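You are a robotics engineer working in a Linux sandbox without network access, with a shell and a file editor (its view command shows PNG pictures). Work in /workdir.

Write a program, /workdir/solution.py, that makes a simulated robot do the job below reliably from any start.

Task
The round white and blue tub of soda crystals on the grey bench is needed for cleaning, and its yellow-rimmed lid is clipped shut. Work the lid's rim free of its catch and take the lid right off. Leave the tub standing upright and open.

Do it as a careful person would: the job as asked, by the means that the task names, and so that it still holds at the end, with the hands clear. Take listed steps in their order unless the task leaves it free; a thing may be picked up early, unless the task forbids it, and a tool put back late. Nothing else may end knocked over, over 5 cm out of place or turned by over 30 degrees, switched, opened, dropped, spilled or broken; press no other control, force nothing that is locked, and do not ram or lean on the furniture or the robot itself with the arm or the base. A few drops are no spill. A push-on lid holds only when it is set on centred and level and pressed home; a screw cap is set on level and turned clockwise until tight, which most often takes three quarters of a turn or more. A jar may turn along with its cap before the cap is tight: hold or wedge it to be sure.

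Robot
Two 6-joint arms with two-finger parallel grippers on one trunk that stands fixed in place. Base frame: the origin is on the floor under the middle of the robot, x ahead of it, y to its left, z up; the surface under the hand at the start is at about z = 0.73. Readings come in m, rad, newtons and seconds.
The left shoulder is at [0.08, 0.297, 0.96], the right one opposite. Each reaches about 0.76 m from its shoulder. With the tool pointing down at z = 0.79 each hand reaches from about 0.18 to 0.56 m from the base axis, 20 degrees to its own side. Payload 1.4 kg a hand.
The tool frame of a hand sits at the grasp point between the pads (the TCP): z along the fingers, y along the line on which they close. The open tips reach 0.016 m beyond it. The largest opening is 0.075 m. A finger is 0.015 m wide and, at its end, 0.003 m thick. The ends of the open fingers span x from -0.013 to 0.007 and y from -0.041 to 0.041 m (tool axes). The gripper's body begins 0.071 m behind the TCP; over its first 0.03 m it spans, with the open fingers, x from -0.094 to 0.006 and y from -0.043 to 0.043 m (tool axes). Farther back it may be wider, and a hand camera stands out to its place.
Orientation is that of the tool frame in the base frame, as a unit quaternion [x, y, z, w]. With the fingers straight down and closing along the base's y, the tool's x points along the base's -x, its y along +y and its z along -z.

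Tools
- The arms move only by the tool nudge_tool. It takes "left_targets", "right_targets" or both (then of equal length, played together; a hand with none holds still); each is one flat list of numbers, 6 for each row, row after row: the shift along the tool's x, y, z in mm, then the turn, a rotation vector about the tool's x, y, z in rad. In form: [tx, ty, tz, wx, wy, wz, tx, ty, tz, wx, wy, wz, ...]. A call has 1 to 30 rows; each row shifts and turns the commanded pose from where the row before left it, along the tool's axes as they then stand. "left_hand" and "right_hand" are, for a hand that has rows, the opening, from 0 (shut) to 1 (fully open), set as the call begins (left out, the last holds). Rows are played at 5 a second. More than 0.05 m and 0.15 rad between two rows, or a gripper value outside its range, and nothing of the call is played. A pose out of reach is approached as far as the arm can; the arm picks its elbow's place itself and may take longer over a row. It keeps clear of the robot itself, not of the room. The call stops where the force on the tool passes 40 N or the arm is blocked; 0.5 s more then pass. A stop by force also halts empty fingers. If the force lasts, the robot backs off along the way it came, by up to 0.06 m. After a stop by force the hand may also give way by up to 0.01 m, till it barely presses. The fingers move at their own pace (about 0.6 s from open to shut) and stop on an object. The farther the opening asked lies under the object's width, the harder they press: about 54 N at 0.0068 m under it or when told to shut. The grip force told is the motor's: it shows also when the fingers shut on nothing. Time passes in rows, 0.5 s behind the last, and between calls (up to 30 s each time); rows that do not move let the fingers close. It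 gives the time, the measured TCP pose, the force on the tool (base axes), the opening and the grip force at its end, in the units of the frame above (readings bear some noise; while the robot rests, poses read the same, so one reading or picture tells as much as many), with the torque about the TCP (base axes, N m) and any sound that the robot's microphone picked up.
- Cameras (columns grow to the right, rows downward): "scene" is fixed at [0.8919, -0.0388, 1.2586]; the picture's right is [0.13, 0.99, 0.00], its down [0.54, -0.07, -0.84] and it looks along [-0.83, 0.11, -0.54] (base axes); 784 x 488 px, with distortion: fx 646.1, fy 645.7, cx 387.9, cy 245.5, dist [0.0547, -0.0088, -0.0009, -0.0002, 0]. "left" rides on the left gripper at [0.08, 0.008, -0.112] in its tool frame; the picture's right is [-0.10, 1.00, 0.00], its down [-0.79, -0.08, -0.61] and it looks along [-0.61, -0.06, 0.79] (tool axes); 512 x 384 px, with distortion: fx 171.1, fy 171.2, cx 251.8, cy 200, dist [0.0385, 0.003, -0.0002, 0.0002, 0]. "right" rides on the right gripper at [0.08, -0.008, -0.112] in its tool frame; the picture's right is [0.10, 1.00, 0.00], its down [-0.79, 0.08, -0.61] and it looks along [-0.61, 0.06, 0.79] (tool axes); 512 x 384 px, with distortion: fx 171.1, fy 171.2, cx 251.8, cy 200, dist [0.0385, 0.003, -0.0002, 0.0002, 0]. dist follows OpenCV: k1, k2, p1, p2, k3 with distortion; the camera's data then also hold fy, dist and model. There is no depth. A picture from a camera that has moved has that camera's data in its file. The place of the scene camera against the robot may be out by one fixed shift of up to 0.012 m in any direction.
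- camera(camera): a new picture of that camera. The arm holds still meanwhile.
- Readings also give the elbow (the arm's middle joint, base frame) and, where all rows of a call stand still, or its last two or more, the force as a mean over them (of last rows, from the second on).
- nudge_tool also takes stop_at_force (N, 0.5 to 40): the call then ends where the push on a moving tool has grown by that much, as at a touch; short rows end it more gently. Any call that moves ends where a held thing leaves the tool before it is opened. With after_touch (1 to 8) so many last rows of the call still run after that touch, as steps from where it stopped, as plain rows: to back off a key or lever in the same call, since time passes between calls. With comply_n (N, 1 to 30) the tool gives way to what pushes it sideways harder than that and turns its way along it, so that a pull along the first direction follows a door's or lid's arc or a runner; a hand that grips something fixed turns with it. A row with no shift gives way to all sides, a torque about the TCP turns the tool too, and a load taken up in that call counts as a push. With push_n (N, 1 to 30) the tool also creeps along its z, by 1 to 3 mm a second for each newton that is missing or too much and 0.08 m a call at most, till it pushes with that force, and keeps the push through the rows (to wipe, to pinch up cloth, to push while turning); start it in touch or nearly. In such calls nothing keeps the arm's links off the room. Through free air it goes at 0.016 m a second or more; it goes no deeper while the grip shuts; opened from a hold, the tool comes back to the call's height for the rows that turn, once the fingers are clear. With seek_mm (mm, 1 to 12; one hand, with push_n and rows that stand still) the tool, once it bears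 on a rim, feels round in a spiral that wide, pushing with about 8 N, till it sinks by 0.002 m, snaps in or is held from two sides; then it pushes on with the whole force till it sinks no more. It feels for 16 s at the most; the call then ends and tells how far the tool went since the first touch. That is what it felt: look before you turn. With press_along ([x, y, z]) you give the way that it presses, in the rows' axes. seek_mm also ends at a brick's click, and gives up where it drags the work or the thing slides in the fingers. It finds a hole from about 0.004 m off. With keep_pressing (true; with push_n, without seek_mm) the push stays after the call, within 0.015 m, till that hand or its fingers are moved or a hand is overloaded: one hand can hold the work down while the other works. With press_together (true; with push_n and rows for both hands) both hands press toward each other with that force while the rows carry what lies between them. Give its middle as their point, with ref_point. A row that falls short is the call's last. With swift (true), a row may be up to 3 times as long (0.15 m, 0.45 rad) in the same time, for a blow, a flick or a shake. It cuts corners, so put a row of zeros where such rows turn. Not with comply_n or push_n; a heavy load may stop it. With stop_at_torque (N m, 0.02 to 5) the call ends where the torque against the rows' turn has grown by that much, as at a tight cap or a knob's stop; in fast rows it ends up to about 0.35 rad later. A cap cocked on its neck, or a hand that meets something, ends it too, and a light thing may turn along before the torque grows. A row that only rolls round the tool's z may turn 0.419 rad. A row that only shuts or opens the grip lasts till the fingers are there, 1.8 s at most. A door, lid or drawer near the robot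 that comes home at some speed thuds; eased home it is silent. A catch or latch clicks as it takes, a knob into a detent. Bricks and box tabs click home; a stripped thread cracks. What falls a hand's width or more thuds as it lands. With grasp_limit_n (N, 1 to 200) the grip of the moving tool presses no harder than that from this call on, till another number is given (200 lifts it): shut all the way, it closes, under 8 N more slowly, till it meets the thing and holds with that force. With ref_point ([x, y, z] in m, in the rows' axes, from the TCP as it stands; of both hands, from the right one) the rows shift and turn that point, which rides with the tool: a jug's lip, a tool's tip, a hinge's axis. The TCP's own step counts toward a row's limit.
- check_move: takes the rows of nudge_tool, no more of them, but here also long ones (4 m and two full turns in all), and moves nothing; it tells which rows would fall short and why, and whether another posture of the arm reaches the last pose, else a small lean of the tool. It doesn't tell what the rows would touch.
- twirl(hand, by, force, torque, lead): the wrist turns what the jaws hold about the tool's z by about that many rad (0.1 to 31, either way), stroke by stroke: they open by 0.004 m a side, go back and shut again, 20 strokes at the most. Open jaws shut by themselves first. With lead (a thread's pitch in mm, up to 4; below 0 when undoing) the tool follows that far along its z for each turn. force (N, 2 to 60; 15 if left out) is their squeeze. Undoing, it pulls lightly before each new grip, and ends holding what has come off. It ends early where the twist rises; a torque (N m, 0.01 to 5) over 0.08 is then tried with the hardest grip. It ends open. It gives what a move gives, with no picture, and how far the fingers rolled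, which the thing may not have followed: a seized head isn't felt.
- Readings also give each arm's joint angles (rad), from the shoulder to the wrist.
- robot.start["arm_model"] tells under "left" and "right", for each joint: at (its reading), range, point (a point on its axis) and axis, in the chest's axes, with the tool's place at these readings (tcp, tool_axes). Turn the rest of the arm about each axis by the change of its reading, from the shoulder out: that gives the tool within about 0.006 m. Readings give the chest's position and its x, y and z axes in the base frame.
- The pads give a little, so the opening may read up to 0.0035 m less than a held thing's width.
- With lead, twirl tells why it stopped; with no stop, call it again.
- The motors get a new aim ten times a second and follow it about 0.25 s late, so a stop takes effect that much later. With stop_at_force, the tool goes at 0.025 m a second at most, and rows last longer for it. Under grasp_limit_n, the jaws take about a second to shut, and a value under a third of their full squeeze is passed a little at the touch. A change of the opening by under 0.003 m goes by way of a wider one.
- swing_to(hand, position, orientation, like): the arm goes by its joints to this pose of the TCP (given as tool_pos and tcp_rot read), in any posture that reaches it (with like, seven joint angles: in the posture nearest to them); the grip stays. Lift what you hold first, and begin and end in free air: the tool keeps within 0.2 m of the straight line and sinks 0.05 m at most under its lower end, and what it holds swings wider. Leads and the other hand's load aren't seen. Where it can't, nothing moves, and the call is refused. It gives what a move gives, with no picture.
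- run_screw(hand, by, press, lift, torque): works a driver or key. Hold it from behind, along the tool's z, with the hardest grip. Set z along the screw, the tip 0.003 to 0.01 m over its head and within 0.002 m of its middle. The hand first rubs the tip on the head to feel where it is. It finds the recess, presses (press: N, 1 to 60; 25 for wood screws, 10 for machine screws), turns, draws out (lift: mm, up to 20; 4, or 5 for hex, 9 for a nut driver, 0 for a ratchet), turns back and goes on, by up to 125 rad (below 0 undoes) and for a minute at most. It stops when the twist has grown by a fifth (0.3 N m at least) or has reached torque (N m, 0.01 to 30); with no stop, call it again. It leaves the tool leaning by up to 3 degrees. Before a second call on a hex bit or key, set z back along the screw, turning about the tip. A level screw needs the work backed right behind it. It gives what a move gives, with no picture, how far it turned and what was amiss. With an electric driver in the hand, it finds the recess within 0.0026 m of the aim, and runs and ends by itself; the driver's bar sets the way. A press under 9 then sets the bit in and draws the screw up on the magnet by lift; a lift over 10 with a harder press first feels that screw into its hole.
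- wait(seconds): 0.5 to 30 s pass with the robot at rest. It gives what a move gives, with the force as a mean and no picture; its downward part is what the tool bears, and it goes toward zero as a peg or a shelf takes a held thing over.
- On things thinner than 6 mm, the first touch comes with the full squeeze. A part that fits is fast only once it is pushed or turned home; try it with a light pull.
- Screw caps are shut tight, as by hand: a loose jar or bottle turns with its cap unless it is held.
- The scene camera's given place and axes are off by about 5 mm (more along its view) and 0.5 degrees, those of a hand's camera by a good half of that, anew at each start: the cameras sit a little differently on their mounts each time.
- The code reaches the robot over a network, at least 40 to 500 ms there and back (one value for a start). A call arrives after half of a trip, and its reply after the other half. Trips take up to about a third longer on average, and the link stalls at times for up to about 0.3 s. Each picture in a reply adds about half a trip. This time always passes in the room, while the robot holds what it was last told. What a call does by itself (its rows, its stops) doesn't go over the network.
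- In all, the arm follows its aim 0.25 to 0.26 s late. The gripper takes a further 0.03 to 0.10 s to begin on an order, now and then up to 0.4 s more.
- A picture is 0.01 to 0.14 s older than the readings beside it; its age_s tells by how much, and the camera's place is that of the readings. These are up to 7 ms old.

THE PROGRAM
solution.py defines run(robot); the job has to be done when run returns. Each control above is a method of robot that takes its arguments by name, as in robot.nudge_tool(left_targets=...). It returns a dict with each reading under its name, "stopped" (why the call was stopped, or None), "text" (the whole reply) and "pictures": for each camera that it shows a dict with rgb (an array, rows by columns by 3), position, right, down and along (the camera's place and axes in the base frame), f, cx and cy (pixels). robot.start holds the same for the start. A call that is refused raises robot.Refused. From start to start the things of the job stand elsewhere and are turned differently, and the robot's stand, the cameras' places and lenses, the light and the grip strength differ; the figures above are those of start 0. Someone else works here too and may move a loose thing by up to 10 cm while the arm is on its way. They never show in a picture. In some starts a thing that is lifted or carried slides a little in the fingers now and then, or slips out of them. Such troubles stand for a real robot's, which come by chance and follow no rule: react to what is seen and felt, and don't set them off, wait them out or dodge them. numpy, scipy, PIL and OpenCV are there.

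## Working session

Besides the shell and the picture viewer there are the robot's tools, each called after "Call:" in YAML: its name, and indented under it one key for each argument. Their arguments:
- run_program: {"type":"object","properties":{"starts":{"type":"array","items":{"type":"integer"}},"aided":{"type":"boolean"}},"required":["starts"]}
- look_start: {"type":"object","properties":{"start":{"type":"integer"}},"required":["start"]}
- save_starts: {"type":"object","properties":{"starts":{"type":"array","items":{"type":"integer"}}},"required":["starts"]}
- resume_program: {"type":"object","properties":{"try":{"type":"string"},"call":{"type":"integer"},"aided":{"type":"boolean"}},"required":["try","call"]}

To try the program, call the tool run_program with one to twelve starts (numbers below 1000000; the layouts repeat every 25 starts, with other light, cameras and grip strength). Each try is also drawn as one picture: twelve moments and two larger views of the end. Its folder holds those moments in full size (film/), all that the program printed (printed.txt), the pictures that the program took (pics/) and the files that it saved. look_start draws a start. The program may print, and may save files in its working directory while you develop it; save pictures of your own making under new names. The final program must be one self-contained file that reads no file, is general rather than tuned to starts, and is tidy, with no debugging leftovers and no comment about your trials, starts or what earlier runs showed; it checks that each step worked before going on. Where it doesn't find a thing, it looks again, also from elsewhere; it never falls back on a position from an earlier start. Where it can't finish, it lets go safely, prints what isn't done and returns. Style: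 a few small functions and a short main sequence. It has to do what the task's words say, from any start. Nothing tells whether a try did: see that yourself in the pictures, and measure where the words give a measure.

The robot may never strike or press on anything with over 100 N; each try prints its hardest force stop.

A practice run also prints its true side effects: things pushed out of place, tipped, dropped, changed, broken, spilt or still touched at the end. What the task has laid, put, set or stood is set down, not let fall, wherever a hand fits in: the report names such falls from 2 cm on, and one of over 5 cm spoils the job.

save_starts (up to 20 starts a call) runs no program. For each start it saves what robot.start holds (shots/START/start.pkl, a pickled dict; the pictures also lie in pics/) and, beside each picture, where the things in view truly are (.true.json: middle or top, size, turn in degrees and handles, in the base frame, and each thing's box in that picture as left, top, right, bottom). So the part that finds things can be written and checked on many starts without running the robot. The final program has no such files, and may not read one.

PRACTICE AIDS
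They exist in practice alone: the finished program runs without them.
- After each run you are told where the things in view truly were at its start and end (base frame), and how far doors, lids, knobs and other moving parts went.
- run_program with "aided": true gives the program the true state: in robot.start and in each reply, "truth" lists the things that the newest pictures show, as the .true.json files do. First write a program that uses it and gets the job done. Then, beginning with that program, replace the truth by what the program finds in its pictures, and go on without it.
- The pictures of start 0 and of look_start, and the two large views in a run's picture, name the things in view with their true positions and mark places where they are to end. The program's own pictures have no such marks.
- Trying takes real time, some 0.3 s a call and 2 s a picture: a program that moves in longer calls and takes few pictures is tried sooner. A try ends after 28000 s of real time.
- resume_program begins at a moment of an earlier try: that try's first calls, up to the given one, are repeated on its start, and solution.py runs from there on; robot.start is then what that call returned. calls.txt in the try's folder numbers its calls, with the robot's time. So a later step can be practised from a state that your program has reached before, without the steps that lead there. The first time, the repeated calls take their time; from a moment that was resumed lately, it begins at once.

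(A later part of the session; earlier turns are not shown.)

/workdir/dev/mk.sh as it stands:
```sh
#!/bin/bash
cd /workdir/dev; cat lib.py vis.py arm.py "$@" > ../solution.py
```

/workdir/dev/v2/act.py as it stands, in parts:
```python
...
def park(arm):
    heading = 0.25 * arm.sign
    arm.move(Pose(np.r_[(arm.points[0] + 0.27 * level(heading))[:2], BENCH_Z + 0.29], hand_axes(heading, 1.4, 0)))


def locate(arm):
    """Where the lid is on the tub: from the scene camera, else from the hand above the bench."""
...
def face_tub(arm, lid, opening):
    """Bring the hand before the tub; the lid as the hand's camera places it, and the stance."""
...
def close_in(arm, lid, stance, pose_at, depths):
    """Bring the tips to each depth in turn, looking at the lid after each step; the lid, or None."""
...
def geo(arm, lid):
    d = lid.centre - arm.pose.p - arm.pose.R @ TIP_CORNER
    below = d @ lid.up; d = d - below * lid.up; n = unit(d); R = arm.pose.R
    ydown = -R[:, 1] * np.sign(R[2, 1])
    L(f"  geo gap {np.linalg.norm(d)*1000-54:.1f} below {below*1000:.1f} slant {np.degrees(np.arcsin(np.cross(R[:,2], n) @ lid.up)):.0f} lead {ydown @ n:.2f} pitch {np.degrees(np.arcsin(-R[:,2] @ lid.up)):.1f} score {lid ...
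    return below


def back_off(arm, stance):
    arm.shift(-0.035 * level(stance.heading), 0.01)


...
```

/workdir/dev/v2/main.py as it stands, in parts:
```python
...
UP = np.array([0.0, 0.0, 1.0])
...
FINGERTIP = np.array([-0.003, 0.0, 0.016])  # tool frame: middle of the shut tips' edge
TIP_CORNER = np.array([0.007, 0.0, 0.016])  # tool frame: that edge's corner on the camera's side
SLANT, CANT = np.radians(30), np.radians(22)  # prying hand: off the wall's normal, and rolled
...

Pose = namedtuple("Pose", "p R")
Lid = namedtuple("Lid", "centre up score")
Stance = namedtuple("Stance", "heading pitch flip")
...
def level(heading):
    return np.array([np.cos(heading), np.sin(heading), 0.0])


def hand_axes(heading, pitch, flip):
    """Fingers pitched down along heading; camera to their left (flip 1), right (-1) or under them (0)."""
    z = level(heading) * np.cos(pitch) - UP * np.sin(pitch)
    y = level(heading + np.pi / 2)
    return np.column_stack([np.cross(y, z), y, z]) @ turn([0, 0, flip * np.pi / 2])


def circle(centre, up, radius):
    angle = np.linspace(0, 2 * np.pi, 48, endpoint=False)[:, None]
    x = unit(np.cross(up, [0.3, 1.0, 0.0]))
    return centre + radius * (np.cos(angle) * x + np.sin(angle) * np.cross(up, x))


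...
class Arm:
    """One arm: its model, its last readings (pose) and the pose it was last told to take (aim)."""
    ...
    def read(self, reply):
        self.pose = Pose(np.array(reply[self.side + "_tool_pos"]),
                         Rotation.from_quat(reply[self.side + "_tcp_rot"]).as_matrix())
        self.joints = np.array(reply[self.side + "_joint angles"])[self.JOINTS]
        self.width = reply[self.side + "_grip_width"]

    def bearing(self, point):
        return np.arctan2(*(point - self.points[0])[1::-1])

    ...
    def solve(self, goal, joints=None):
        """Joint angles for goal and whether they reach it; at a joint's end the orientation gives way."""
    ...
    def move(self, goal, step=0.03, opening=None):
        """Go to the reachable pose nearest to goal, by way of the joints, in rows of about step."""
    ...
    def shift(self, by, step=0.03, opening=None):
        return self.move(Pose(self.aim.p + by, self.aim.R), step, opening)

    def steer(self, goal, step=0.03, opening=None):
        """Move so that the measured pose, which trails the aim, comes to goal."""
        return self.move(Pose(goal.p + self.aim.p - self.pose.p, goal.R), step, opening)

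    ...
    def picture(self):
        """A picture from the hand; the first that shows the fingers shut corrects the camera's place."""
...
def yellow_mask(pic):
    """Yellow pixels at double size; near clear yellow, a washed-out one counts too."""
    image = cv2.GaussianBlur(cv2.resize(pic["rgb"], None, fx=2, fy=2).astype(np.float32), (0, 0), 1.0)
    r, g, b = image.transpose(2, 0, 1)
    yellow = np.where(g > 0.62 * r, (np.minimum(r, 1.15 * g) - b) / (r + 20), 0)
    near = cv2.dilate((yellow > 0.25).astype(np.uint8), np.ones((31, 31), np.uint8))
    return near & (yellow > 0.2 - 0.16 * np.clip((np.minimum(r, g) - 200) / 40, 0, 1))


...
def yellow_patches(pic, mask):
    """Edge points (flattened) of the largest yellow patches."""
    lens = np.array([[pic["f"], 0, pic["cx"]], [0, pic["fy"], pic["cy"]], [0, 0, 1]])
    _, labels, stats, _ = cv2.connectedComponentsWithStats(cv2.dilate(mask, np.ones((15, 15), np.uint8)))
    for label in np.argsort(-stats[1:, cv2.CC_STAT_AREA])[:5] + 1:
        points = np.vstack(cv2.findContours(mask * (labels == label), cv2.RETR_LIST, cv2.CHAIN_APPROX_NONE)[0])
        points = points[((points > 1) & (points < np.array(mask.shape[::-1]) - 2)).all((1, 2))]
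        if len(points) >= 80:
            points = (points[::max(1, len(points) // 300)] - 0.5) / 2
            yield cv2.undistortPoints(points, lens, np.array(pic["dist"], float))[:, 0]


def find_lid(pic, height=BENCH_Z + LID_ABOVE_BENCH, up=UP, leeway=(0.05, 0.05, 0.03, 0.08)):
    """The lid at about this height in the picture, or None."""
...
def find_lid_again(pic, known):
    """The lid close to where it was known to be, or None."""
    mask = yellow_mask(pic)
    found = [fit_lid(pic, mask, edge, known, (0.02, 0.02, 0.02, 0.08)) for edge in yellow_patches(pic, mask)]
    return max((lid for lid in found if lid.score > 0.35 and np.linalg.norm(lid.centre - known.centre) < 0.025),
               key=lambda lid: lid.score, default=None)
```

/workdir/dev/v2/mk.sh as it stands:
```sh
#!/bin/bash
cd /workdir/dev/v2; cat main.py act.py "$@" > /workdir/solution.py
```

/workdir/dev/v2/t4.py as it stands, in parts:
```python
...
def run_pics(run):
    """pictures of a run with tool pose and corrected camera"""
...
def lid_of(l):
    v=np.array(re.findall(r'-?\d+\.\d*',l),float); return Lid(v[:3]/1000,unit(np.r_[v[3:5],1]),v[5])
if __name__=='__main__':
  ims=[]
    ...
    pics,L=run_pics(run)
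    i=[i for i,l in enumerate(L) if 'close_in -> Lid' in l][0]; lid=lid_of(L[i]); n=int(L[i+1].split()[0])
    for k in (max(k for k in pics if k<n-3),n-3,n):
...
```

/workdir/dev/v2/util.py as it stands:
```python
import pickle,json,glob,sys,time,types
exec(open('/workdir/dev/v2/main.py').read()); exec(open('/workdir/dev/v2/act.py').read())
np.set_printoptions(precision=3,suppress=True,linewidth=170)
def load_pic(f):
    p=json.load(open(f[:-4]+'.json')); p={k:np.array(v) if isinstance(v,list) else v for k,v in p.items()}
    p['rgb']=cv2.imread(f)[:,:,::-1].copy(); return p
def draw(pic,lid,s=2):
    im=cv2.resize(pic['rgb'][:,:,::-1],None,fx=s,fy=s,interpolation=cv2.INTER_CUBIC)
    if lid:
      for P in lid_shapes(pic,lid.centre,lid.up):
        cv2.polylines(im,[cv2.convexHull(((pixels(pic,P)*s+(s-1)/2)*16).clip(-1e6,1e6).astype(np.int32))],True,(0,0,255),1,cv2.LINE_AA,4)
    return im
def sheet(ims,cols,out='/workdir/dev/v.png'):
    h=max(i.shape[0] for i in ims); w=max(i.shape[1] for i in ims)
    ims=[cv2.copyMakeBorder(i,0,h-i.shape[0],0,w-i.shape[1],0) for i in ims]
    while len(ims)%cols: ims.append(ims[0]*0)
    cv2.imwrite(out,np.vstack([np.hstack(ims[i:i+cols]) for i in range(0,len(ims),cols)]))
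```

View /workdir/dev/v.png

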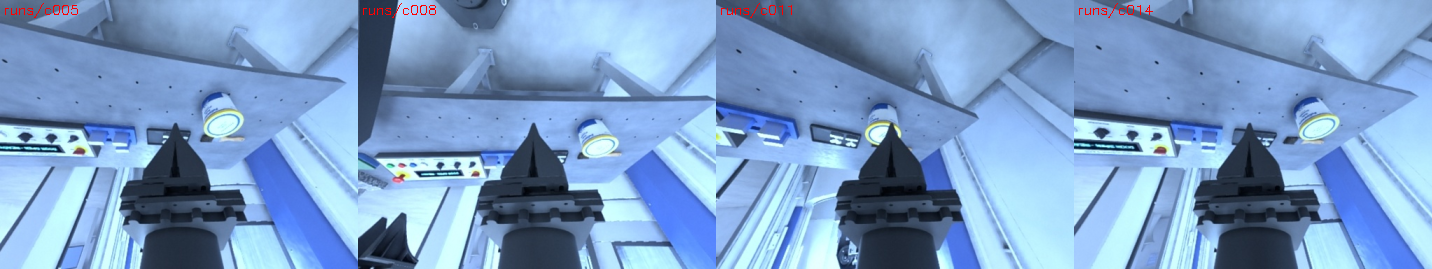

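Call:
run_program:
  starts: [1,3,4,7,10]
  aided: true

```text
start 1: the program ran to its end; ended at 56 s after 57 calls; force stops 0; side effects: none; picture: runs/022_start1/film.png
truly, at the start (base frame, m): soda crystals tub middle [0.615, 0.047, 0.784], turned -45.0 degrees; lid middle [0.615, 0.047, 0.836], turned -45.0 degrees; light switch middle [0.335, -0.412, 0.782], turned to 60.0 degrees (shut 0.0, open 60.0); aluminium blank middle [0.509, -0.371, 0.771], turned -135.0 degrees; aluminium blank middle [0.569, -0.311, 0.771], turned -135.0 degrees; vice switch middle [0.285, -0.462, 0.782], turned to 0.0 degrees (shut 0.0, open 60.0); main switch middle [0.385, -0.467, 0.795], turned to 90.0 degrees (shut 0.0, open 90.0); blank rack middle [0.556, -0.359, 0.741], turned -135.0 degrees; aluminium blank middle [0.604, -0.346, 0.771], turned -135.0 degrees
truly, at the end (base frame, m): soda crystals tub middle [0.621, 0.013, 0.784], turned -55.0 degrees; lid middle [0.621, 0.012, 0.837], turned -47.0 degrees; light switch middle [0.335, -0.412, 0.782], turned to 60.0 degrees (shut 0.0, open 60.0); main switch middle [0.385, -0.467, 0.795], turned to 90.0 degrees (shut 0.0, open 90.0); vice switch middle [0.285, -0.462, 0.782], turned to 0.0 degrees (shut 0.0, open 60.0); program switch middle [0.232, -0.515, 0.782], turned to 0.0 degrees (shut 0.0, open 60.0); aluminium blank middle [0.509, -0.371, 0.771], turned -135.0 degrees; table button middle [0.182, -0.567, 0.775], slid to -0.0 (shut 0.0, open 0.004); aluminium blank middle [0.569, -0.311, 0.771], turned -135.0 degrees; blank rack middle [0.556, -0.359, 0.741], turned -135.0 degrees; aluminium blank middle [0.604, -0.346, 0.771], turned -135.0 degrees; milled heart middle [0.772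, -0.144, 0.743], turned -131.0 degrees; milled heart middle [0.726, -0.191, 0.743], turned -138.0 degrees; parts tray middle [0.726, -0.189, 0.739], turned -134.0 degrees
truly, parts that move: light switch turns from 0 (shut) to 60 (open) degrees: 60 at the start, 60 to 60 on the way, 60 at the end; vice switch turns from 0 (shut) to 60 (open) degrees: 0 at the start, 0 to 0 on the way, 0 at the end; main switch turns from 0 (shut) to 90 (open) degrees: 90 at the start, 90 to 90 on the way, 90 at the end; program switch turns from 0 (shut) to 60 (open) degrees: 0 at the start, 0 to 0 on the way, 0 at the end; table button slides from 0 (shut) to 4 (open) mm: -0 at the start, -0 to -0 on the way, -0 at the end

start 3: the program ran to its end; ended at 55 s after 55 calls; force stops 0; side effects: none; picture: runs/022_start3/film.png
truly, at the start (base frame, m): soda crystals tub middle [0.578, -0.129, 0.784], turned 122.0 degrees; light switch middle [0.335, -0.412, 0.782], turned to 60.0 degrees (shut 0.0, open 60.0); lid middle [0.578, -0.129, 0.836], turned 122.0 degrees; main switch middle [0.385, -0.467, 0.795], turned to 90.0 degrees (shut 0.0, open 90.0); vice switch middle [0.285, -0.462, 0.782], turned to 0.0 degrees (shut 0.0, open 60.0); aluminium blank middle [0.514, -0.377, 0.771], turned -135.0 degrees; aluminium blank middle [0.575, -0.316, 0.771], turned -135.0 degrees; program switch middle [0.232, -0.515, 0.782], turned to 0.0 degrees (shut 0.0, open 60.0); blank rack middle [0.562, -0.364, 0.741], turned -135.0 degrees; aluminium blank middle [0.61, -0.352, 0.771], turned -135.0 degrees
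truly, at the end (base frame, m): soda crystals tub middle [0.576, -0.155, 0.784], turned 118.0 degrees; lid middle [0.576, -0.155, 0.837], turned 116.0 degrees; light switch middle [0.335, -0.412, 0.782], turned to 60.0 degrees (shut 0.0, open 60.0); main switch middle [0.385, -0.467, 0.795], turned to 90.0 degrees (shut 0.0, open 90.0); vice switch middle [0.285, -0.462, 0.782], turned to 0.0 degrees (shut 0.0, open 60.0); program switch middle [0.232, -0.515, 0.782], turned to 0.0 degrees (shut 0.0, open 60.0); aluminium blank middle [0.514, -0.377, 0.771], turned -135.0 degrees; table button middle [0.182, -0.567, 0.775], slid to -0.0 (shut 0.0, open 0.004); aluminium blank middle [0.575, -0.316, 0.771], turned -135.0 degrees; blank rack middle [0.562, -0.364, 0.741], turned -135.0 degrees; milled heart middle [0.731, -0.196, 0.743], turned -138.0 degrees; parts tray middle [0.732, -0.194, 0.739], turned -134.0 degrees; aluminium blank middle [0.61, -0.352, 0.771], turned -135.0 degrees; milled heart middle [0.778, -0.15, 0.743], turned -131.0 degrees
truly, parts that move: light switch turns from 0 (shut) to 60 (open) degrees: 60 at the start, 60 to 60 on the way, 60 at the end; main switch turns from 0 (shut) to 90 (open) degrees: 90 at the start, 90 to 90 on the way, 90 at the end; vice switch turns from 0 (shut) to 60 (open) degrees: 0 at the start, 0 to 0 on the way, 0 at the end; program switch turns from 0 (shut) to 60 (open) degrees: 0 at the start, 0 to 0 on the way, 0 at the end; table button slides from 0 (shut) to 4 (open) mm: -0 at the start, -0 to -0 on the way, -0 at the end

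start 4: the program ran to its end; ended at 26 s after 23 calls; force stops 0; side effects: none; picture: runs/022_start4/film.png
truly, at the start (base frame, m): soda crystals tub middle [0.611, 0.055, 0.784], turned 127.0 degrees; aluminium blank middle [0.452, -0.314, 0.771], turned -135.0 degrees; light switch middle [0.405, -0.483, 0.782], turned to 60.0 degrees (shut 0.0, open 60.0); aluminium blank middle [0.512, -0.254, 0.771], turned -135.0 degrees; blank rack middle [0.5, -0.302, 0.741], turned -135.0 degrees; vice switch middle [0.356, -0.533, 0.782], turned to 0.0 degrees (shut 0.0, open 60.0); aluminium blank middle [0.548, -0.29, 0.771], turned -135.0 degrees; main switch middle [0.455, -0.537, 0.795], turned to 90.0 degrees (shut 0.0, open 90.0); program switch middle [0.303, -0.586, 0.782], turned to 0.0 degrees (shut 0.0, open 60.0); lid middle [0.611, 0.055, 0.836], turned 127.0 degrees; table button middle [0.253, -0.637, 0.775], slid to -0.0 (shut 0.0, open 0.004)
truly, at the end (base frame, m): soda crystals tub middle [0.613, 0.049, 0.784], turned 127.0 degrees; lid middle [0.613, 0.049, 0.837], turned 125.0 degrees; light switch middle [0.405, -0.483, 0.782], turned to 60.0 degrees (shut 0.0, open 60.0); aluminium blank middle [0.452, -0.314, 0.771], turned -135.0 degrees; vice switch middle [0.356, -0.533, 0.782], turned to 0.0 degrees (shut 0.0, open 60.0); main switch middle [0.455, -0.537, 0.795], turned to 90.0 degrees (shut 0.0, open 90.0); program switch middle [0.303, -0.586, 0.782], turned to 0.0 degrees (shut 0.0, open 60.0); aluminium blank middle [0.512, -0.254, 0.771], turned -135.0 degrees; blank rack middle [0.5, -0.302, 0.741], turned -135.0 degrees; aluminium blank middle [0.548, -0.29, 0.771], turned -135.0 degrees; table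 button middle [0.253, -0.637, 0.775], slid to -0.0 (shut 0.0, open 0.004); reset button middle [0.221, -0.669, 0.775], slid to -0.0 (shut 0.0, open 0.004); milled heart middle [0.716, -0.087, 0.743], turned -131.0 degrees; milled heart middle [0.669, -0.134, 0.743], turned -138.0 degrees; parts tray middle [0.67, -0.132, 0.739], turned -134.0 degrees; stop button middle [0.189, -0.701, 0.775], slid to -0.0 (shut 0.0, open 0.004)
truly, parts that move: light switch turns from 0 (shut) to 60 (open) degrees: 60 at the start, 60 to 60 on the way, 60 at the end; vice switch turns from 0 (shut) to 60 (open) degrees: 0 at the start, 0 to 0 on the way, 0 at the end; main switch turns from 0 (shut) to 90 (open) degrees: 90 at the start, 90 to 90 on the way, 90 at the end; program switch turns from 0 (shut) to 60 (open) degrees: 0 at the start, 0 to 0 on the way, 0 at the end; table button slides from 0 (shut) to 4 (open) mm: -0 at the start, -0 to -0 on the way, -0 at the end; reset button slides from 0 (shut) to 4 (open) mm: -0 at the start, -0 to -0 on the way, -0 at the end; stop button slides from 0 (shut) to 4 (open) mm: -0 at the start, -0 to -0 on the way, -0 at the end

start 7: the program ran to its end; ended at 35 s after 39 calls; force stops 0; side effects: none; picture: runs/022_start7/film.png
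truly, at the start (base frame, m): soda crystals tub middle [0.552, -0.095, 0.784], turned -51.0 degrees; light switch middle [0.37, -0.448, 0.782], turned to 60.0 degrees (shut 0.0, open 60.0); aluminium blank middle [0.525, -0.387, 0.771], turned -135.0 degrees; main switch middle [0.42, -0.502, 0.795], turned to 90.0 degrees (shut 0.0, open 90.0); aluminium blank middle [0.585, -0.327, 0.771], turned -135.0 degrees; vice switch middle [0.32, -0.497, 0.782], turned to 0.0 degrees (shut 0.0, open 60.0); lid middle [0.552, -0.095, 0.836], turned -51.0 degrees; blank rack middle [0.573, -0.375, 0.741], turned -135.0 degrees; aluminium blank middle [0.62, -0.362, 0.771], turned -135.0 degrees; program switch middle [0.267, -0.55, 0.782], turned to 0.0 degrees (shut 0.0, open 60.0); milled heart middle [0.742, -0.207, 0.743], turned -138.0 degrees; parts tray middle [0.742, -0.205, 0.739], turned -134.0 degrees
truly, at the end (base frame, m): soda crystals tub middle [0.546, -0.128, 0.784], turned -57.0 degrees; lid middle [0.547, -0.128, 0.837], turned -59.0 degrees; light switch middle [0.37, -0.448, 0.782], turned to 60.0 degrees (shut 0.0, open 60.0); vice switch middle [0.32, -0.497, 0.782], turned to 0.0 degrees (shut 0.0, open 60.0); main switch middle [0.42, -0.502, 0.795], turned to 90.0 degrees (shut 0.0, open 90.0); program switch middle [0.267, -0.55, 0.782], turned to 0.0 degrees (shut 0.0, open 60.0); aluminium blank middle [0.525, -0.387, 0.771], turned -135.0 degrees; table button middle [0.217, -0.602, 0.775], slid to -0.0 (shut 0.0, open 0.004); aluminium blank middle [0.585, -0.327, 0.771], turned -135.0 degrees; blank rack middle [0.573, -0.375, 0.741], turned -135.0 degrees; reset button middle [0.186, -0.634, 0.775], slid to -0.0 (shut 0.0, open 0.004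); aluminium blank middle [0.62, -0.362, 0.771], turned -135.0 degrees; stop button middle [0.154, -0.666, 0.775], slid to -0.0 (shut 0.0, open 0.004); milled heart middle [0.742, -0.207, 0.743], turned -138.0 degrees; parts tray middle [0.742, -0.205, 0.739], turned -134.0 degrees; milled heart middle [0.789, -0.16, 0.743], turned -131.0 degrees
truly, parts that move: light switch turns from 0 (shut) to 60 (open) degrees: 60 at the start, 60 to 60 on the way, 60 at the end; main switch turns from 0 (shut) to 90 (open) degrees: 90 at the start, 90 to 90 on the way, 90 at the end; vice switch turns from 0 (shut) to 60 (open) degrees: 0 at the start, 0 to 0 on the way, 0 at the end; program switch turns from 0 (shut) to 60 (open) degrees: 0 at the start, 0 to 0 on the way, 0 at the end; table button slides from 0 (shut) to 4 (open) mm: -0 at the start, -0 to -0 on the way, -0 at the end; reset button slides from 0 (shut) to 4 (open) mm: -0 at the start, -0 to -0 on the way, -0 at the end; stop button slides from 0 (shut) to 4 (open) mm: -0 at the start, -0 to -0 on the way, -0 at the end

start 10: the program ran to its end; ended at 30 s after 20 calls; force stops 0; side effects: none; picture: runs/022_start10/film.png
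truly, at the start (base frame, m): soda crystals tub middle [0.624, 0.184, 0.784], turned -62.0 degrees; lid middle [0.624, 0.184, 0.836], turned -62.0 degrees; aluminium blank middle [0.541, -0.251, 0.771], turned -135.0 degrees; aluminium blank middle [0.601, -0.191, 0.771], turned -135.0 degrees; blank rack middle [0.588, -0.239, 0.741], turned -135.0 degrees; aluminium blank middle [0.636, -0.227, 0.771], turned -135.0 degrees; light switch middle [0.405, -0.412, 0.782], turned to 60.0 degrees (shut 0.0, open 60.0); vice switch middle [0.356, -0.462, 0.782], turned to 0.0 degrees (shut 0.0, open 60.0); main switch middle [0.455, -0.467, 0.795], turned to 90.0 degrees (shut 0.0, open 90.0)
truly, at the end (base frame, m): soda crystals tub middle [0.625, 0.177, 0.784], turned -61.0 degrees; lid middle [0.625, 0.177, 0.837], turned -57.0 degrees; light switch middle [0.405, -0.412, 0.782], turned to 60.0 degrees (shut 0.0, open 60.0); vice switch middle [0.356, -0.462, 0.782], turned to 0.0 degrees (shut 0.0, open 60.0); main switch middle [0.455, -0.467, 0.795], turned to 90.0 degrees (shut 0.0, open 90.0); program switch middle [0.303, -0.515, 0.782], turned to 0.0 degrees (shut 0.0, open 60.0); table button middle [0.253, -0.567, 0.775], slid to -0.0 (shut 0.0, open 0.004); aluminium blank middle [0.541, -0.251, 0.771], turned -135.0 degrees; reset button middle [0.221, -0.598, 0.775], slid to -0.0 (shut 0.0, open 0.004); stop button middle [0.189, -0.63, 0.775], slid to -0.0 (shut 0.0, open 0.004); blank rack middle [0.588, -0.239, 0.741], turned -135.0 degrees; aluminium blank middle [0.601, -0.191, 0.771], turned -135.0 degrees; start button middle [0.157, -0.662, 0.775], slid to -0.0 (shut 0.0, open 0.004); emergency stop middle [0.211, -0.708, 0.807], slid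 to 0.0 (shut 0.0, open 0.008); aluminium blank middle [0.636, -0.227, 0.771], turned -135.0 degrees
truly, parts that move: light switch turns from 0 (shut) to 60 (open) degrees: 60 at the start, 60 to 60 on the way, 60 at the end; vice switch turns from 0 (shut) to 60 (open) degrees: 0 at the start, 0 to 0 on the way, 0 at the end; main switch turns from 0 (shut) to 90 (open) degrees: 90 at the start, 90 to 90 on the way, 90 at the end; program switch turns from 0 (shut) to 60 (open) degrees: 0 at the start, 0 to 0 on the way, 0 at the end; table button slides from 0 (shut) to 4 (open) mm: -0 at the start, -0 to -0 on the way, -0 at the end; reset button slides from 0 (shut) to 4 (open) mm: -0 at the start, -0 to -0 on the way, -0 at the end; stop button slides from 0 (shut) to 4 (open) mm: -0 at the start, -0 to -0 on the way, -0 at the end; start button slides from 0 (shut) to 4 (open) mm: -0 at the start, -0 to -0 on the way, -0 at the end
```

```bash
cd /workdir; cat > dev/att.py <<'E'
import sys,re
for r in sys.argv[1:]:
    L=open(f'/workdir/runs/{r}/log.txt').read().split('\n'); print('==',r)
    for i,l in enumerate(L):
        if 'BEFORE' in l:
            g=[x for x in L[:i] if x.startswith('  geo')][-3:-1]
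            tub=lambda x: re.search(r'tub (\[.*?\]) \S+ (\S+)',x).expand(r'\1\2')
            cams=[x for x in L[:i] if 'camera left' in x or 'camera right' in x][-3:]+[[x for x in L[i:] if ' camera ' in x][0]]
            print('  '+' | '.join(x[6:26] for x in g),'|',L[i+1][6:], 'POP' if 'pop' in L[i+2] else 'early' if 'pop' in ' '.join(L[i-8:i]) else '---'); print('      ',*map(tub,cams))
E
python3 dev/att.py 022_start{1,3,4,7,10}; grep -E "geo|rows" runs/022_start7/log.txt | sed -n 3,16p | cut -c1-130
```

```text
== 022_start1
  gap 4.8 below 12.8 s | gap 2.4 below 13.2 s | gap 2.3 below 12.6 slant -33 lead 0.21 pitch 0.6 score 0.84 ---
       [0.615, 0.047, 0.784]t0 [0.616, 0.045, 0.784]t0 [0.617, 0.043, 0.784]t0 [0.617, 0.035, 0.784]t0
  gap 5.5 below 25.9 s | gap 1.3 below 19.4 s | gap 3.2 below 6.2 slant -32 lead 0.17 pitch 1.7 score 0.78 ---
       [0.617, 0.035, 0.784]t0 [0.618, 0.033, 0.784]t0 [0.619, 0.03, 0.784]t0 [0.62, 0.021, 0.784]t0
  gap 5.8 below 13.3 s | gap 3.0 below 13.0 s | gap 1.6 below 12.2 slant -34 lead 0.20 pitch 1.4 score 0.84 POP
       [0.62, 0.021, 0.784]t0 [0.621, 0.02, 0.784]t0 [0.622, 0.018, 0.784]t0 [0.621, 0.013, 0.784]t0
== 022_start3
  gap 6.8 below 13.3 s | gap 2.1 below 13.4 s | gap 1.4 below 13.2 slant -32 lead 0.19 pitch 0.0 score 0.95 ---
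       [0.578, -0.129, 0.784]t0 [0.578, -0.132, 0.784]t0 [0.578, -0.133, 0.784]t0 [0.578, -0.139, 0.784]t0
  gap 5.1 below 12.2 s | gap 2.0 below 11.9 s | gap 8.1 below 13.1 slant -30 lead 0.18 pitch 0.1 score 0.92 ---
       [0.578, -0.139, 0.784]t0 [0.578, -0.14, 0.784]t0 [0.578, -0.141, 0.784]t0 [0.576, -0.147, 0.784]t0
  gap 6.0 below 13.8 s | gap 1.6 below 12.7 s | gap 1.6 below 12.5 slant -33 lead 0.20 pitch 0.0 score 0.96 POP
       [0.576, -0.147, 0.784]t0 [0.576, -0.148, 0.784]t0 [0.576, -0.149, 0.784]t0 [0.576, -0.155, 0.784]t0
== 022_start4
  gap 7.0 below 12.8 s | gap -0.6 below 12.7  | gap -2.8 below 12.5 slant -33 lead 0.20 pitch 0.7 score 0.80 POP
       [0.611, 0.055, 0.784]t0 [0.611, 0.054, 0.784]t0 [0.612, 0.053, 0.784]t0 [0.613, 0.049, 0.784]t0
== 022_start7
  gap 10.0 below 21.4  | gap 6.0 below 20.8 s | gap 3.2 below 10.9 slant -36 lead 0.22 pitch 1.2 score 0.81 ---
       [0.552, -0.095, 0.784]t0 [0.552, -0.1, 0.784]t0 [0.552, -0.103, 0.784]t0 [0.549, -0.111, 0.784]t0
  gap 14.0 below 6.6 s | gap 7.1 below 6.9 sl | gap 7.9 below 6.8 slant -36 lead 0.22 pitch -0.3 score 0.84 POP
       [0.549, -0.111, 0.784]t0 [0.549, -0.12, 0.784]t0 [0.549, -0.121, 0.784]t0 [0.547, -0.128, 0.784]t0
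== 022_start10
  gap 3.1 below 16.5 s | gap 2.6 below 15.0 s | gap 2.9 below 14.5 slant -30 lead 0.18 pitch 0.4 score 0.71 POP
       [0.624, 0.184, 0.784]t0 [0.624, 0.183, 0.784]t0 [0.624, 0.183, 0.784]t0 [0.625, 0.177, 0.784]t0
5 t=6.6 l 1 rows [532.4  14.1 898.5] F [0.2, -0.3, 0.9] w 0.0 q [ 0.25  1.02  1.74 -1.19  0.62  1.61]
7 t=8.4 l 5 rows [570.9   8.6 817.5] F [-7.1, 1.6, 5.5] w 0.0 q [ 0.25  1.4   1.36 -1.17  0.62  2.  ]
  geo gap 46.0 below 14.3 slant -23 lead 0.13 pitch 0.3 score 0.91
9 t=10.4 l 6 rows [578.7 -20.2 821.6] F [-4.7, 1.5, 3.0] w 0.0 q [ 0.3   1.44  1.24 -1.11  0.66  2.02]
  geo gap 9.7 below 10.6 slant -35 lead 0.22 pitch -1.3 score 0.94
11 t=11.6 l 2 rows [572.1 -22.8 811.4] F [0.1, 0.1, -0.7] w 0.0 q [ 0.3   1.44  1.28 -1.11  0.68  2.02]
  geo gap 10.0 below 21.4 slant -27 lead 0.16 pitch 0.6 score 0.89
13 t=12.9 l 3 rows [574.6 -31.2 812.5] F [-3.7, 3.1, -1.7] w 0.0 q [ 0.32  1.44  1.26 -1.08  0.7   2.03]
  geo gap 6.0 below 20.8 slant -31 lead 0.19 pitch 1.5 score 0.84
  geo gap 6.0 below 20.8 slant -31 lead 0.19 pitch 1.5 score 0.84
15 t=14.7 l 5 rows [576.2 -34.2 822.7] F [4.7, 0.0, -5.4] w 0.0 q [ 0.32  1.4   1.28 -1.06  0.71  2.03]
  geo gap 3.2 below 10.9 slant -36 lead 0.22 pitch 1.2 score 0.81
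17 t=15.9 l 2 rows [574.1 -39.7 822.7] F [-1.4, 1.9, -2.5] w 0.0259 q [ 0.34  1.4   1.28 -1.05  0.72  2.02]
19 t=17.4 l 4 rows [560.2 -14.2 831.3] F [5.0, -1.2, -4.7] w 0.0259 q [ 0.3   1.33  1.43 -1.15  0.67  2.02]
```

```bash
cd /workdir/dev/v2; cat > x1.py <<'E'

# ---- experiment: variants
import json
_J = open('joints.txt', 'w')
_follow = Arm.follow
def _f(self, poses, opening=None):
    before = self.joints; r = _follow(self, poses, opening)
    print(json.dumps([self.side, list(before), list(self.joints), list(self.solve(self.aim, self.joints)[0]), len(poses)]), file=_J, flush=True); return r
Arm.follow = _f
def reclip(arm, lid):
    h = arm.bearing(lid.centre); R = hand_axes(h, 0.9, -1)
    at = lambda z: Pose(lid.centre + UP * z - R @ FINGERTIP, R)
    arm.shift(UP * 0.07, opening=0.0); arm.move(at(0.06)); l2 = find_lid(arm.picture(), lid.centre[2], lid.up)
    if l2: lid = l2
    arm.steer(at(0.025), 0.01); arm.steer(at(0.005), 0.006); arm.sounds = []
    for i in range(6):
        arm.shift(-UP * 0.015, 0.005); L('  press', arm.sounds[-1])
        if arm.sounds[-1] != 'None': break
    arm.picture()
    ok = arm.sounds[-1] != 'None'
    arm.move(at(0.07), 0.015); return ok
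VARIANTS = dict(base=(30, 22, 0, 0.005), up=(8, 8, -8, 0.005), flat=(10, 5, 0, 0.005), up12=(8, 8, -12, 0.005))
def run(robot):
    global SLANT, CANT, choose_stance
    arm, other = Arm(robot, "left"), Arm(robot, "right"); park(other); lid = locate(arm); cs = choose_stance
    for name in list(VARIANTS) * 5:
        s, c, p, adv = VARIANTS[name]; SLANT, CANT = np.radians(s), np.radians(c)
        choose_stance = lambda a, l: Stance(np.radians(-85 + s) if s > 20 else a.bearing(l.centre) - 0.6, 0.0, -1)
        lid, stance = face_tub(arm, lid, 0.0); stance = stance._replace(pitch=np.radians(p)); arm.sounds = []
        near = close_in(arm, lid, stance, pry_pose, (-0.035, -0.015, -0.006, 0.005))
        if near:
            L('  BEFORE'); geo(arm, near)
            arm.shift(adv * level(stance.heading + stance.flip * SLANT), 0.003, opening=0.35); arm.picture()
        back_off(arm, stance); pop = "pop" in " ".join(arm.sounds); L('RESULT', name, pop)
        if pop:
            lid, stance = face_tub(arm, lid, 0.0)
            if not reclip(arm, lid): L('NO RECLIP'); return
E
./mk.sh x1.py log.py
```

```text
(no output)
```

Call:
run_program:
  starts: [10]
  aided: true

```text
start 10: the program ran to its end; ended at 93 s after 71 calls; force stops 0; side effects: none; picture: runs/023_start10/film.png
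truly, at the start (base frame, m): soda crystals tub middle [0.624, 0.184, 0.784], turned -62.0 degrees; lid middle [0.624, 0.184, 0.836], turned -62.0 degrees; aluminium blank middle [0.541, -0.251, 0.771], turned -135.0 degrees; aluminium blank middle [0.601, -0.191, 0.771], turned -135.0 degrees; blank rack middle [0.588, -0.239, 0.741], turned -135.0 degrees; aluminium blank middle [0.636, -0.227, 0.771], turned -135.0 degrees; light switch middle [0.405, -0.412, 0.782], turned to 60.0 degrees (shut 0.0, open 60.0); vice switch middle [0.356, -0.462, 0.782], turned to 0.0 degrees (shut 0.0, open 60.0); main switch middle [0.455, -0.467, 0.795], turned to 90.0 degrees (shut 0.0, open 90.0)
truly, at the end (base frame, m): soda crystals tub middle [0.654, 0.136, 0.784], turned -68.0 degrees; lid middle [0.654, 0.136, 0.837], turned -66.0 degrees; light switch middle [0.405, -0.412, 0.782], turned to 60.0 degrees (shut 0.0, open 60.0); vice switch middle [0.356, -0.462, 0.782], turned to 0.0 degrees (shut 0.0, open 60.0); main switch middle [0.455, -0.467, 0.795], turned to 90.0 degrees (shut 0.0, open 90.0); program switch middle [0.303, -0.515, 0.782], turned to 0.0 degrees (shut 0.0, open 60.0); milled heart middle [0.804, -0.024, 0.743], turned -131.0 degrees; milled heart middle [0.757, -0.071, 0.743], turned -138.0 degrees; parts tray middle [0.758, -0.069, 0.739], turned -134.0 degrees; table button middle [0.253, -0.567, 0.775], slid to -0.0 (shut 0.0, open 0.004); chip brush middle [0.935, 0.136, 0.738], turned -131.0 degrees; aluminium blank middle [0.541, -0.251, 0.771], turned -135.0 degrees; reset button middle [0.221, -0.598, 0.775], slid to -0.0 (shut 0.0, open 0.004); aluminium blank middle [0.601, -0.191, 0.771], turned -135.0 degrees; stop button middle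 [0.189, -0.63, 0.775], slid to -0.0 (shut 0.0, open 0.004); aluminium blank middle [0.636, -0.227, 0.771], turned -135.0 degrees
truly, parts that move: light switch turns from 0 (shut) to 60 (open) degrees: 60 at the start, 60 to 60 on the way, 60 at the end; vice switch turns from 0 (shut) to 60 (open) degrees: 0 at the start, 0 to 0 on the way, 0 at the end; main switch turns from 0 (shut) to 90 (open) degrees: 90 at the start, 90 to 90 on the way, 90 at the end; program switch turns from 0 (shut) to 60 (open) degrees: 0 at the start, 0 to 0 on the way, 0 at the end; table button slides from 0 (shut) to 4 (open) mm: -0 at the start, -0 to -0 on the way, -0 at the end; reset button slides from 0 (shut) to 4 (open) mm: -0 at the start, -0 to -0 on the way, -0 at the end; stop button slides from 0 (shut) to 4 (open) mm: -0 at the start, -0 to -0 on the way, -0 at the end
```

```bash
cd /workdir; python3 dev/att.py 023_start10; grep -E "RESULT|RECLIP" runs/023_start10/log.txt; tail -22 runs/023_start10/log.txt | cut -c1-150; python3 - <<'E'
import json,numpy as np
D=[json.loads(l) for l in open('/workdir/runs/023_start10/joints.txt')]; D=[d for d in D if d[0]=='left']
b,m,a=[np.array([d[i] for d in D]) for i in (1,2,3)]
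for j in range(6):
    mv=m[:,j]-b[:,j]; e=(a-m)[:,j]*1000
    print(j,'up',np.percentile(e[mv>.01],[15,50,85]).round(1),'down',np.percentile(e[mv<-.01],[15,50,85]).round(1))
E
```

```text
== 023_start10
  gap 17.6 below 21.7  | gap 2.4 below 17.1 s | gap 2.6 below 14.6 slant -33 lead 0.21 pitch 0.4 score 0.94 ---
       [0.624, 0.184, 0.784]t0 [0.624, 0.184, 0.784]t0 [0.624, 0.182, 0.784]t0 [0.624, 0.175, 0.784]t0
  gap 14.4 below 12.9  | gap 11.2 below 12.4  | gap 11.6 below 13.2 slant -11 lead 0.07 pitch -2.4 score 0.88 POP
       [0.624, 0.175, 0.784]t0 [0.625, 0.174, 0.784]t0 [0.633, 0.159, 0.784]t0 [0.635, 0.155, 0.784]t0
  gap 15.9 below 9.5 s | gap 10.1 below 13.9  | gap 7.3 below 12.8 slant -13 lead 0.02 pitch -0.3 score 0.89 POP
       [0.636, 0.155, 0.784]t0 [0.636, 0.155, 0.784]t0 [0.641, 0.143, 0.784]t0 [0.643, 0.139, 0.784]t0
RESULT base False
RESULT up True
RESULT flat True
NO RECLIP
  find_lid -> Lid([647.9 133.4 841.8] [-0.023 -0.013] 0.48)
59 t=73.3 l 3 rows [591.6 236.8 967.3] F [4.4, 1.8, -2.3] w 0.0 q [-0.2   0.81  1.76 -1.02  0.5   1.56]
60 t=76.3 l 10 rows [638.1 134.8 906.7] F [0.0, 0.1, -3.0] w 0.0 q [0.19 0.79 1.22 0.47 1.51 1.51]
61 camera left tub [0.643, 0.139, 0.784] y-68 t0 lid [0.642, 0.139, 0.837] y-64 t0
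  find_lid -> Lid([646.4 135.2 845.3] [-0.04  -0.003] 0.68)
62 t=78.3 l 3 rows [637.3 134.5 893.6] F [7.2, -1.6, 0.4] w 0.0 q [0.19 0.8  1.27 0.4  1.51 1.51]
63 t=80.2 l 5 rows [636.1 135.  869.6] F [-0.1, -0.2, 0.9] w 0.0 q [0.19 0.82 1.34 0.31 1.51 1.51]
64 t=81.7 l 3 rows [638.8 134.1 861.5] F [0.0, 0.5, 3.6] w 0.0 q [0.19 0.83 1.36 0.26 1.51 1.51]
  press None
65 t=83.2 l 3 rows [645.  132.3 860.2] F [-3.4, 0.6, 5.5] w 0.0 q [0.19 0.84 1.37 0.2  1.51 1.51]
  press None
66 t=84.6 l 3 rows [653.6 130.1 859.1] F [-4.8, 1.9, 7.7] w 0.0 q [0.19 0.86 1.37 0.13 1.5  1.51]
  press None
67 t=86.1 l 3 rows [662.1 127.1 858.4] F [-3.4, 1.3, 6.9] w 0.0 q [0.19 0.88 1.38 0.06 1.5  1.51]
  press None
68 t=87.5 l 3 rows [670.4 124.7 857. ] F [-3.6, 1.0, 9.2] w 0.0 q [ 0.19  0.9   1.38 -0.02  1.5   1.52]
  press None
69 t=89.0 l 3 rows [677.2 123.3 855.5] F [-2.8, 1.7, 10.0] w 0.0 q [ 0.19  0.92  1.38 -0.08  1.49  1.52]
  press None
70 camera left tub [0.656, 0.135, 0.784] y-69 t0 lid [0.657, 0.135, 0.837] y-66 t2
71 t=92.5 l 11 rows [633.3 134.8 915.4] F [-4.5, 1.2, -2.5] w 0.0 q [0.19 0.77 1.21 0.51 1.5  1.51] heard: snap
NO RECLIP
0 up [ 3.6  6.1 10.2] down [-3.7 -2.6 -1.6]
1 up [10.  13.  49.4] down [-23.6 -19.  -16.9]
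2 up [ 4.   7.1 13. ] down [-13.8  -6.3  -2.6]
3 up [ 2.3  7.6 12.1] down [-9.7 -4.1 36.9]
4 up [ 3.7  6.7 10.6] down [-10.7  -7.8  -6. ]
5 up [-1.5  2.5  6.8] down [-6.9 -3.7 -2.3]
```

```bash
cd /workdir/dev/v2; cat > t5.py <<'E'
src=open('t4.py').read(); exec(src[:src.index("if __name__")])
ims=[]
for run,which in (('023_start10',(1,2)),('022_start3',(1,)),('022_start7',(1,))):
    pics,L=run_pics(run); B=[i for i,l in enumerate(L) if 'BEFORE' in l]
    for w in which:
        i=B[w]; n=[int(x.split()[0]) for x in L[:i] if 'camera left' in x][-1]; lid=lid_of([l for l in L[:i] if 'close_in -> Lid' in l][-1])
        p,T=pics[n]; f=find_lid_again(p,lid); im=draw(p,f,2); m=yellow_mask(p)
        e=m-cv2.erode(m,np.ones((3,3),np.uint8)); im[e>0]=(0,255,0)
        ims.append(im[0:520,380:660]); print(run,n,f.score)
sheet(ims,4)
E
python3 t5.py
```

```text
023_start10 25 0.8354459332626847
023_start10 51 0.8913051702395964
022_start3 34 0.9211768693799403
022_start7 33 0.8352743449483186
```

View /workdir/dev/v.png

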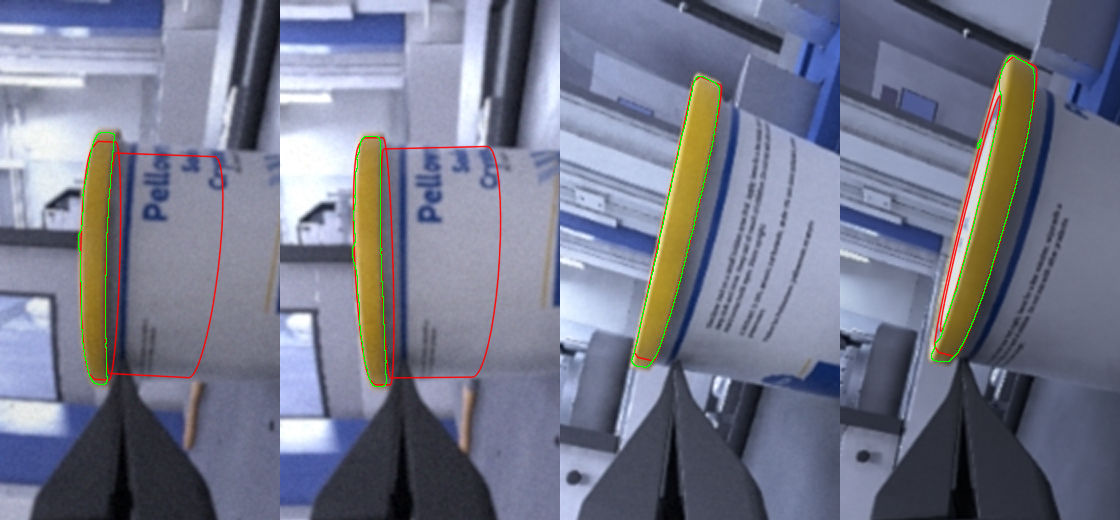

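```bash
cd /workdir/dev/v2; python3 - <<'E'
m=open('main.py').read()
m=m.replace('''            points = (points[::max(1, len(points) // 300)] - 0.5) / 2
''','''            outermost = (points[:, 0] @ circle(0, UP, 1.0)[:, :2].T).argmax(0)  # these tell its size
            points = (np.vstack([points[::max(1, len(points) // 150)], points[outermost]]) - 0.5) / 2
''')
m=m.replace('''    r, g, b = image.transpose(2, 0, 1)
    yellow = np.where(g > 0.62 * r, (np.minimum(r, 1.15 * g) - b) / (r + 20), 0)
    near = cv2.dilate((yellow > 0.25).astype(np.uint8), np.ones((31, 31), np.uint8))
    return near & (yellow > 0.2 - 0.16 * np.clip((np.minimum(r, g) - 200) / 40, 0, 1))
''','''    cast = np.median((pic["rgb"] + 10.0) / (pic["rgb"][..., 1:2] + 10.0), (0, 1))
    glare = np.clip((image[..., :2].min(2) - 190) / 50, 0, 1)
    r, g, b = (image / cast ** (1 - glare[..., None])).transpose(2, 0, 1)
    yellow = np.where(g > 0.62 * r, (np.minimum(r, 1.15 * g) - b) / (r + 20), 0)
    near = cv2.dilate((yellow > 0.33 - 0.15 * glare).astype(np.uint8), np.ones((31, 31), np.uint8))
    return near & (yellow > YT - (YT - 0.04) * glare)
''').replace("Pose = namedtuple","YT = 0.27\nPose = namedtuple")
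open('main.py','w').write(m)
E
cat > t6.py <<'E'
src=open('t4.py').read(); exec(src[:src.index("if __name__")])
from multiprocessing import Pool
cases=[]
for run in sorted(glob.glob('../../runs/02[123]_*')):
    run=run.split('/')[-1]; pics,L=run_pics(run)
    for i,l in enumerate(L):
        if 'close_in -> Lid' in l:
            n=int(L[i+1].split()[0]) if run[:3]=='021' else [int(x.split()[0]) for x in L[:i] if 'camera left' in x][-1]
            cases.append((run,n,*pics[n],lid_of(l)))
def f(c):
    run,n,p,T,lid=c; l=find_lid_again(p,lid)
    if l is None: return np.nan,np.nan
    d=l.centre-T.p-T.R@TIP_CORNER; d-=l.up*(d@l.up); return np.linalg.norm(d)*1000-54,l.score
for LID_H,YT in ((.010,.27),(.009,.27),(.0085,.27),(.010,.2),(.009,.2),(.009,.34)):
    with Pool(8) as P: r=np.array(P.map(f,cases))
    print(LID_H,YT,'n',len(r),'nan',np.isnan(r[:,0]).sum(),'gap',np.nanpercentile(r[:,0],[0,15,50,85,100]).round(1),'score',np.nanpercentile(r[:,1],[0,15,50]).round(2),r[-3:,0].round(1))
E
OMP_NUM_THREADS=1 python3 t6.py; nproc
```

```text
0.01 0.27 n 39 nan 1 gap [-3.5 -2.   0.4  2.1  5.6] score [0.71 0.86 0.92] [0.7 5.6 4.3]
0.009 0.27 n 39 nan 1 gap [-3.5 -2.4 -0.1  2.2  4. ] score [0.67 0.78 0.9 ] [0.7 3.6 4. ]
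0.0085 0.27 n 39 nan 1 gap [-4.1 -2.8  0.4  2.1  4.2] score [0.65 0.74 0.85] [0.7 4.1 4.2]
0.01 0.2 n 39 nan 1 gap [-3.8 -3.  -0.6  1.2  2.6] score [0.54 0.85 0.94] [-0.5  2.6  2. ]
0.009 0.2 n 39 nan 1 gap [-3.6 -3.1 -1.   1.1  2.3] score [0.63 0.72 0.89] [-0.2  2.3  1.8]
0.009 0.34 n 39 nan 0 gap [-3.5 -1.6  0.9  2.9  6.5] score [0.71 0.76 0.88] [0.8 6.5 5.6]
2
```

```bash
cd /workdir/dev/v2; sed -i 's/^YT = 0.27$//; s/yellow > YT - (YT - 0.04) \* glare/yellow > 0.2 - 0.16 * glare/' main.py; cat > t7.py <<'E'
exec(open('util.py').read())
from multiprocessing import Pool
import re
def f(a):
    fn,c=a; l=find_lid(load_pic(fn)); return (np.nan,0) if l is None else (np.linalg.norm(l.centre[:2]-c[:2])*1000,l.score)
def truth(r):
    m=re.search(r'lid \[(.*?)\]',open(r+'/log.txt').read()); return np.array(m.group(1).split(','),float)
groups={}
groups['scene']=[]
for s in range(40):
    t=json.load(open(glob.glob(f'../../shots/{s}/pics/*scene.true.json')[0])); t=t['things'] if isinstance(t,dict) else t
    t=[x for x in t if x['name']=='lid']
    if t: groups['scene'].append((glob.glob(f'../../shots/{s}/pics/*scene.png')[0],np.array(t[0]['centre'])))
groups['12']=[(x,truth('../../runs/021_start12')) for x in sorted(glob.glob('../../runs/021_start12/pics/*left.png'))[1:]]
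groups['first']=[(sorted(glob.glob(r+'/pics/*left.png'))[1],truth(r)) for r in sorted(glob.glob('../../runs/02[12]_*'))]
groups['last']=[(sorted(glob.glob(r+'/pics/*left.png'))[-1],truth(r)) for r in sorted(glob.glob('../../runs/021_start[268]')+glob.glob('../../runs/021_start2[24]')+glob.glob('../../runs/022_*'))]
for k,g in groups.items():
    with Pool(2) as P: r=np.array(P.map(f,g))
    print(k,' '.join(f'{d:.0f}/{s*100:.0f}' for d,s in r))
E
OMP_NUM_THREADS=1 python3 t7.py
```

```text
scene 19/79 5/81 7/78 32/54 11/57 7/79 11/75 8/77 9/79 5/81 6/83 19/64 11/64 13/81 8/82 9/78 10/76 16/91 1/85 7/76 2/77 18/77 10/78 8/80 15/77 5/72 5/79 12/75 13/80 12/93 3/78 6/80 14/81 3/76 18/84 9/87 5/77 9/79 6/72 5/90
12 10/52 nan/0 3/71 12/38
first 21/91 20/59 10/52 23/54 8/70 13/69 13/92 17/84 4/84 11/73 4/57 12/72 29/91 20/59 14/92 15/77 4/74
last 22/86 11/86 5/82 13/85 4/93 45/90 9/88 28/92 14/85 22/89
```

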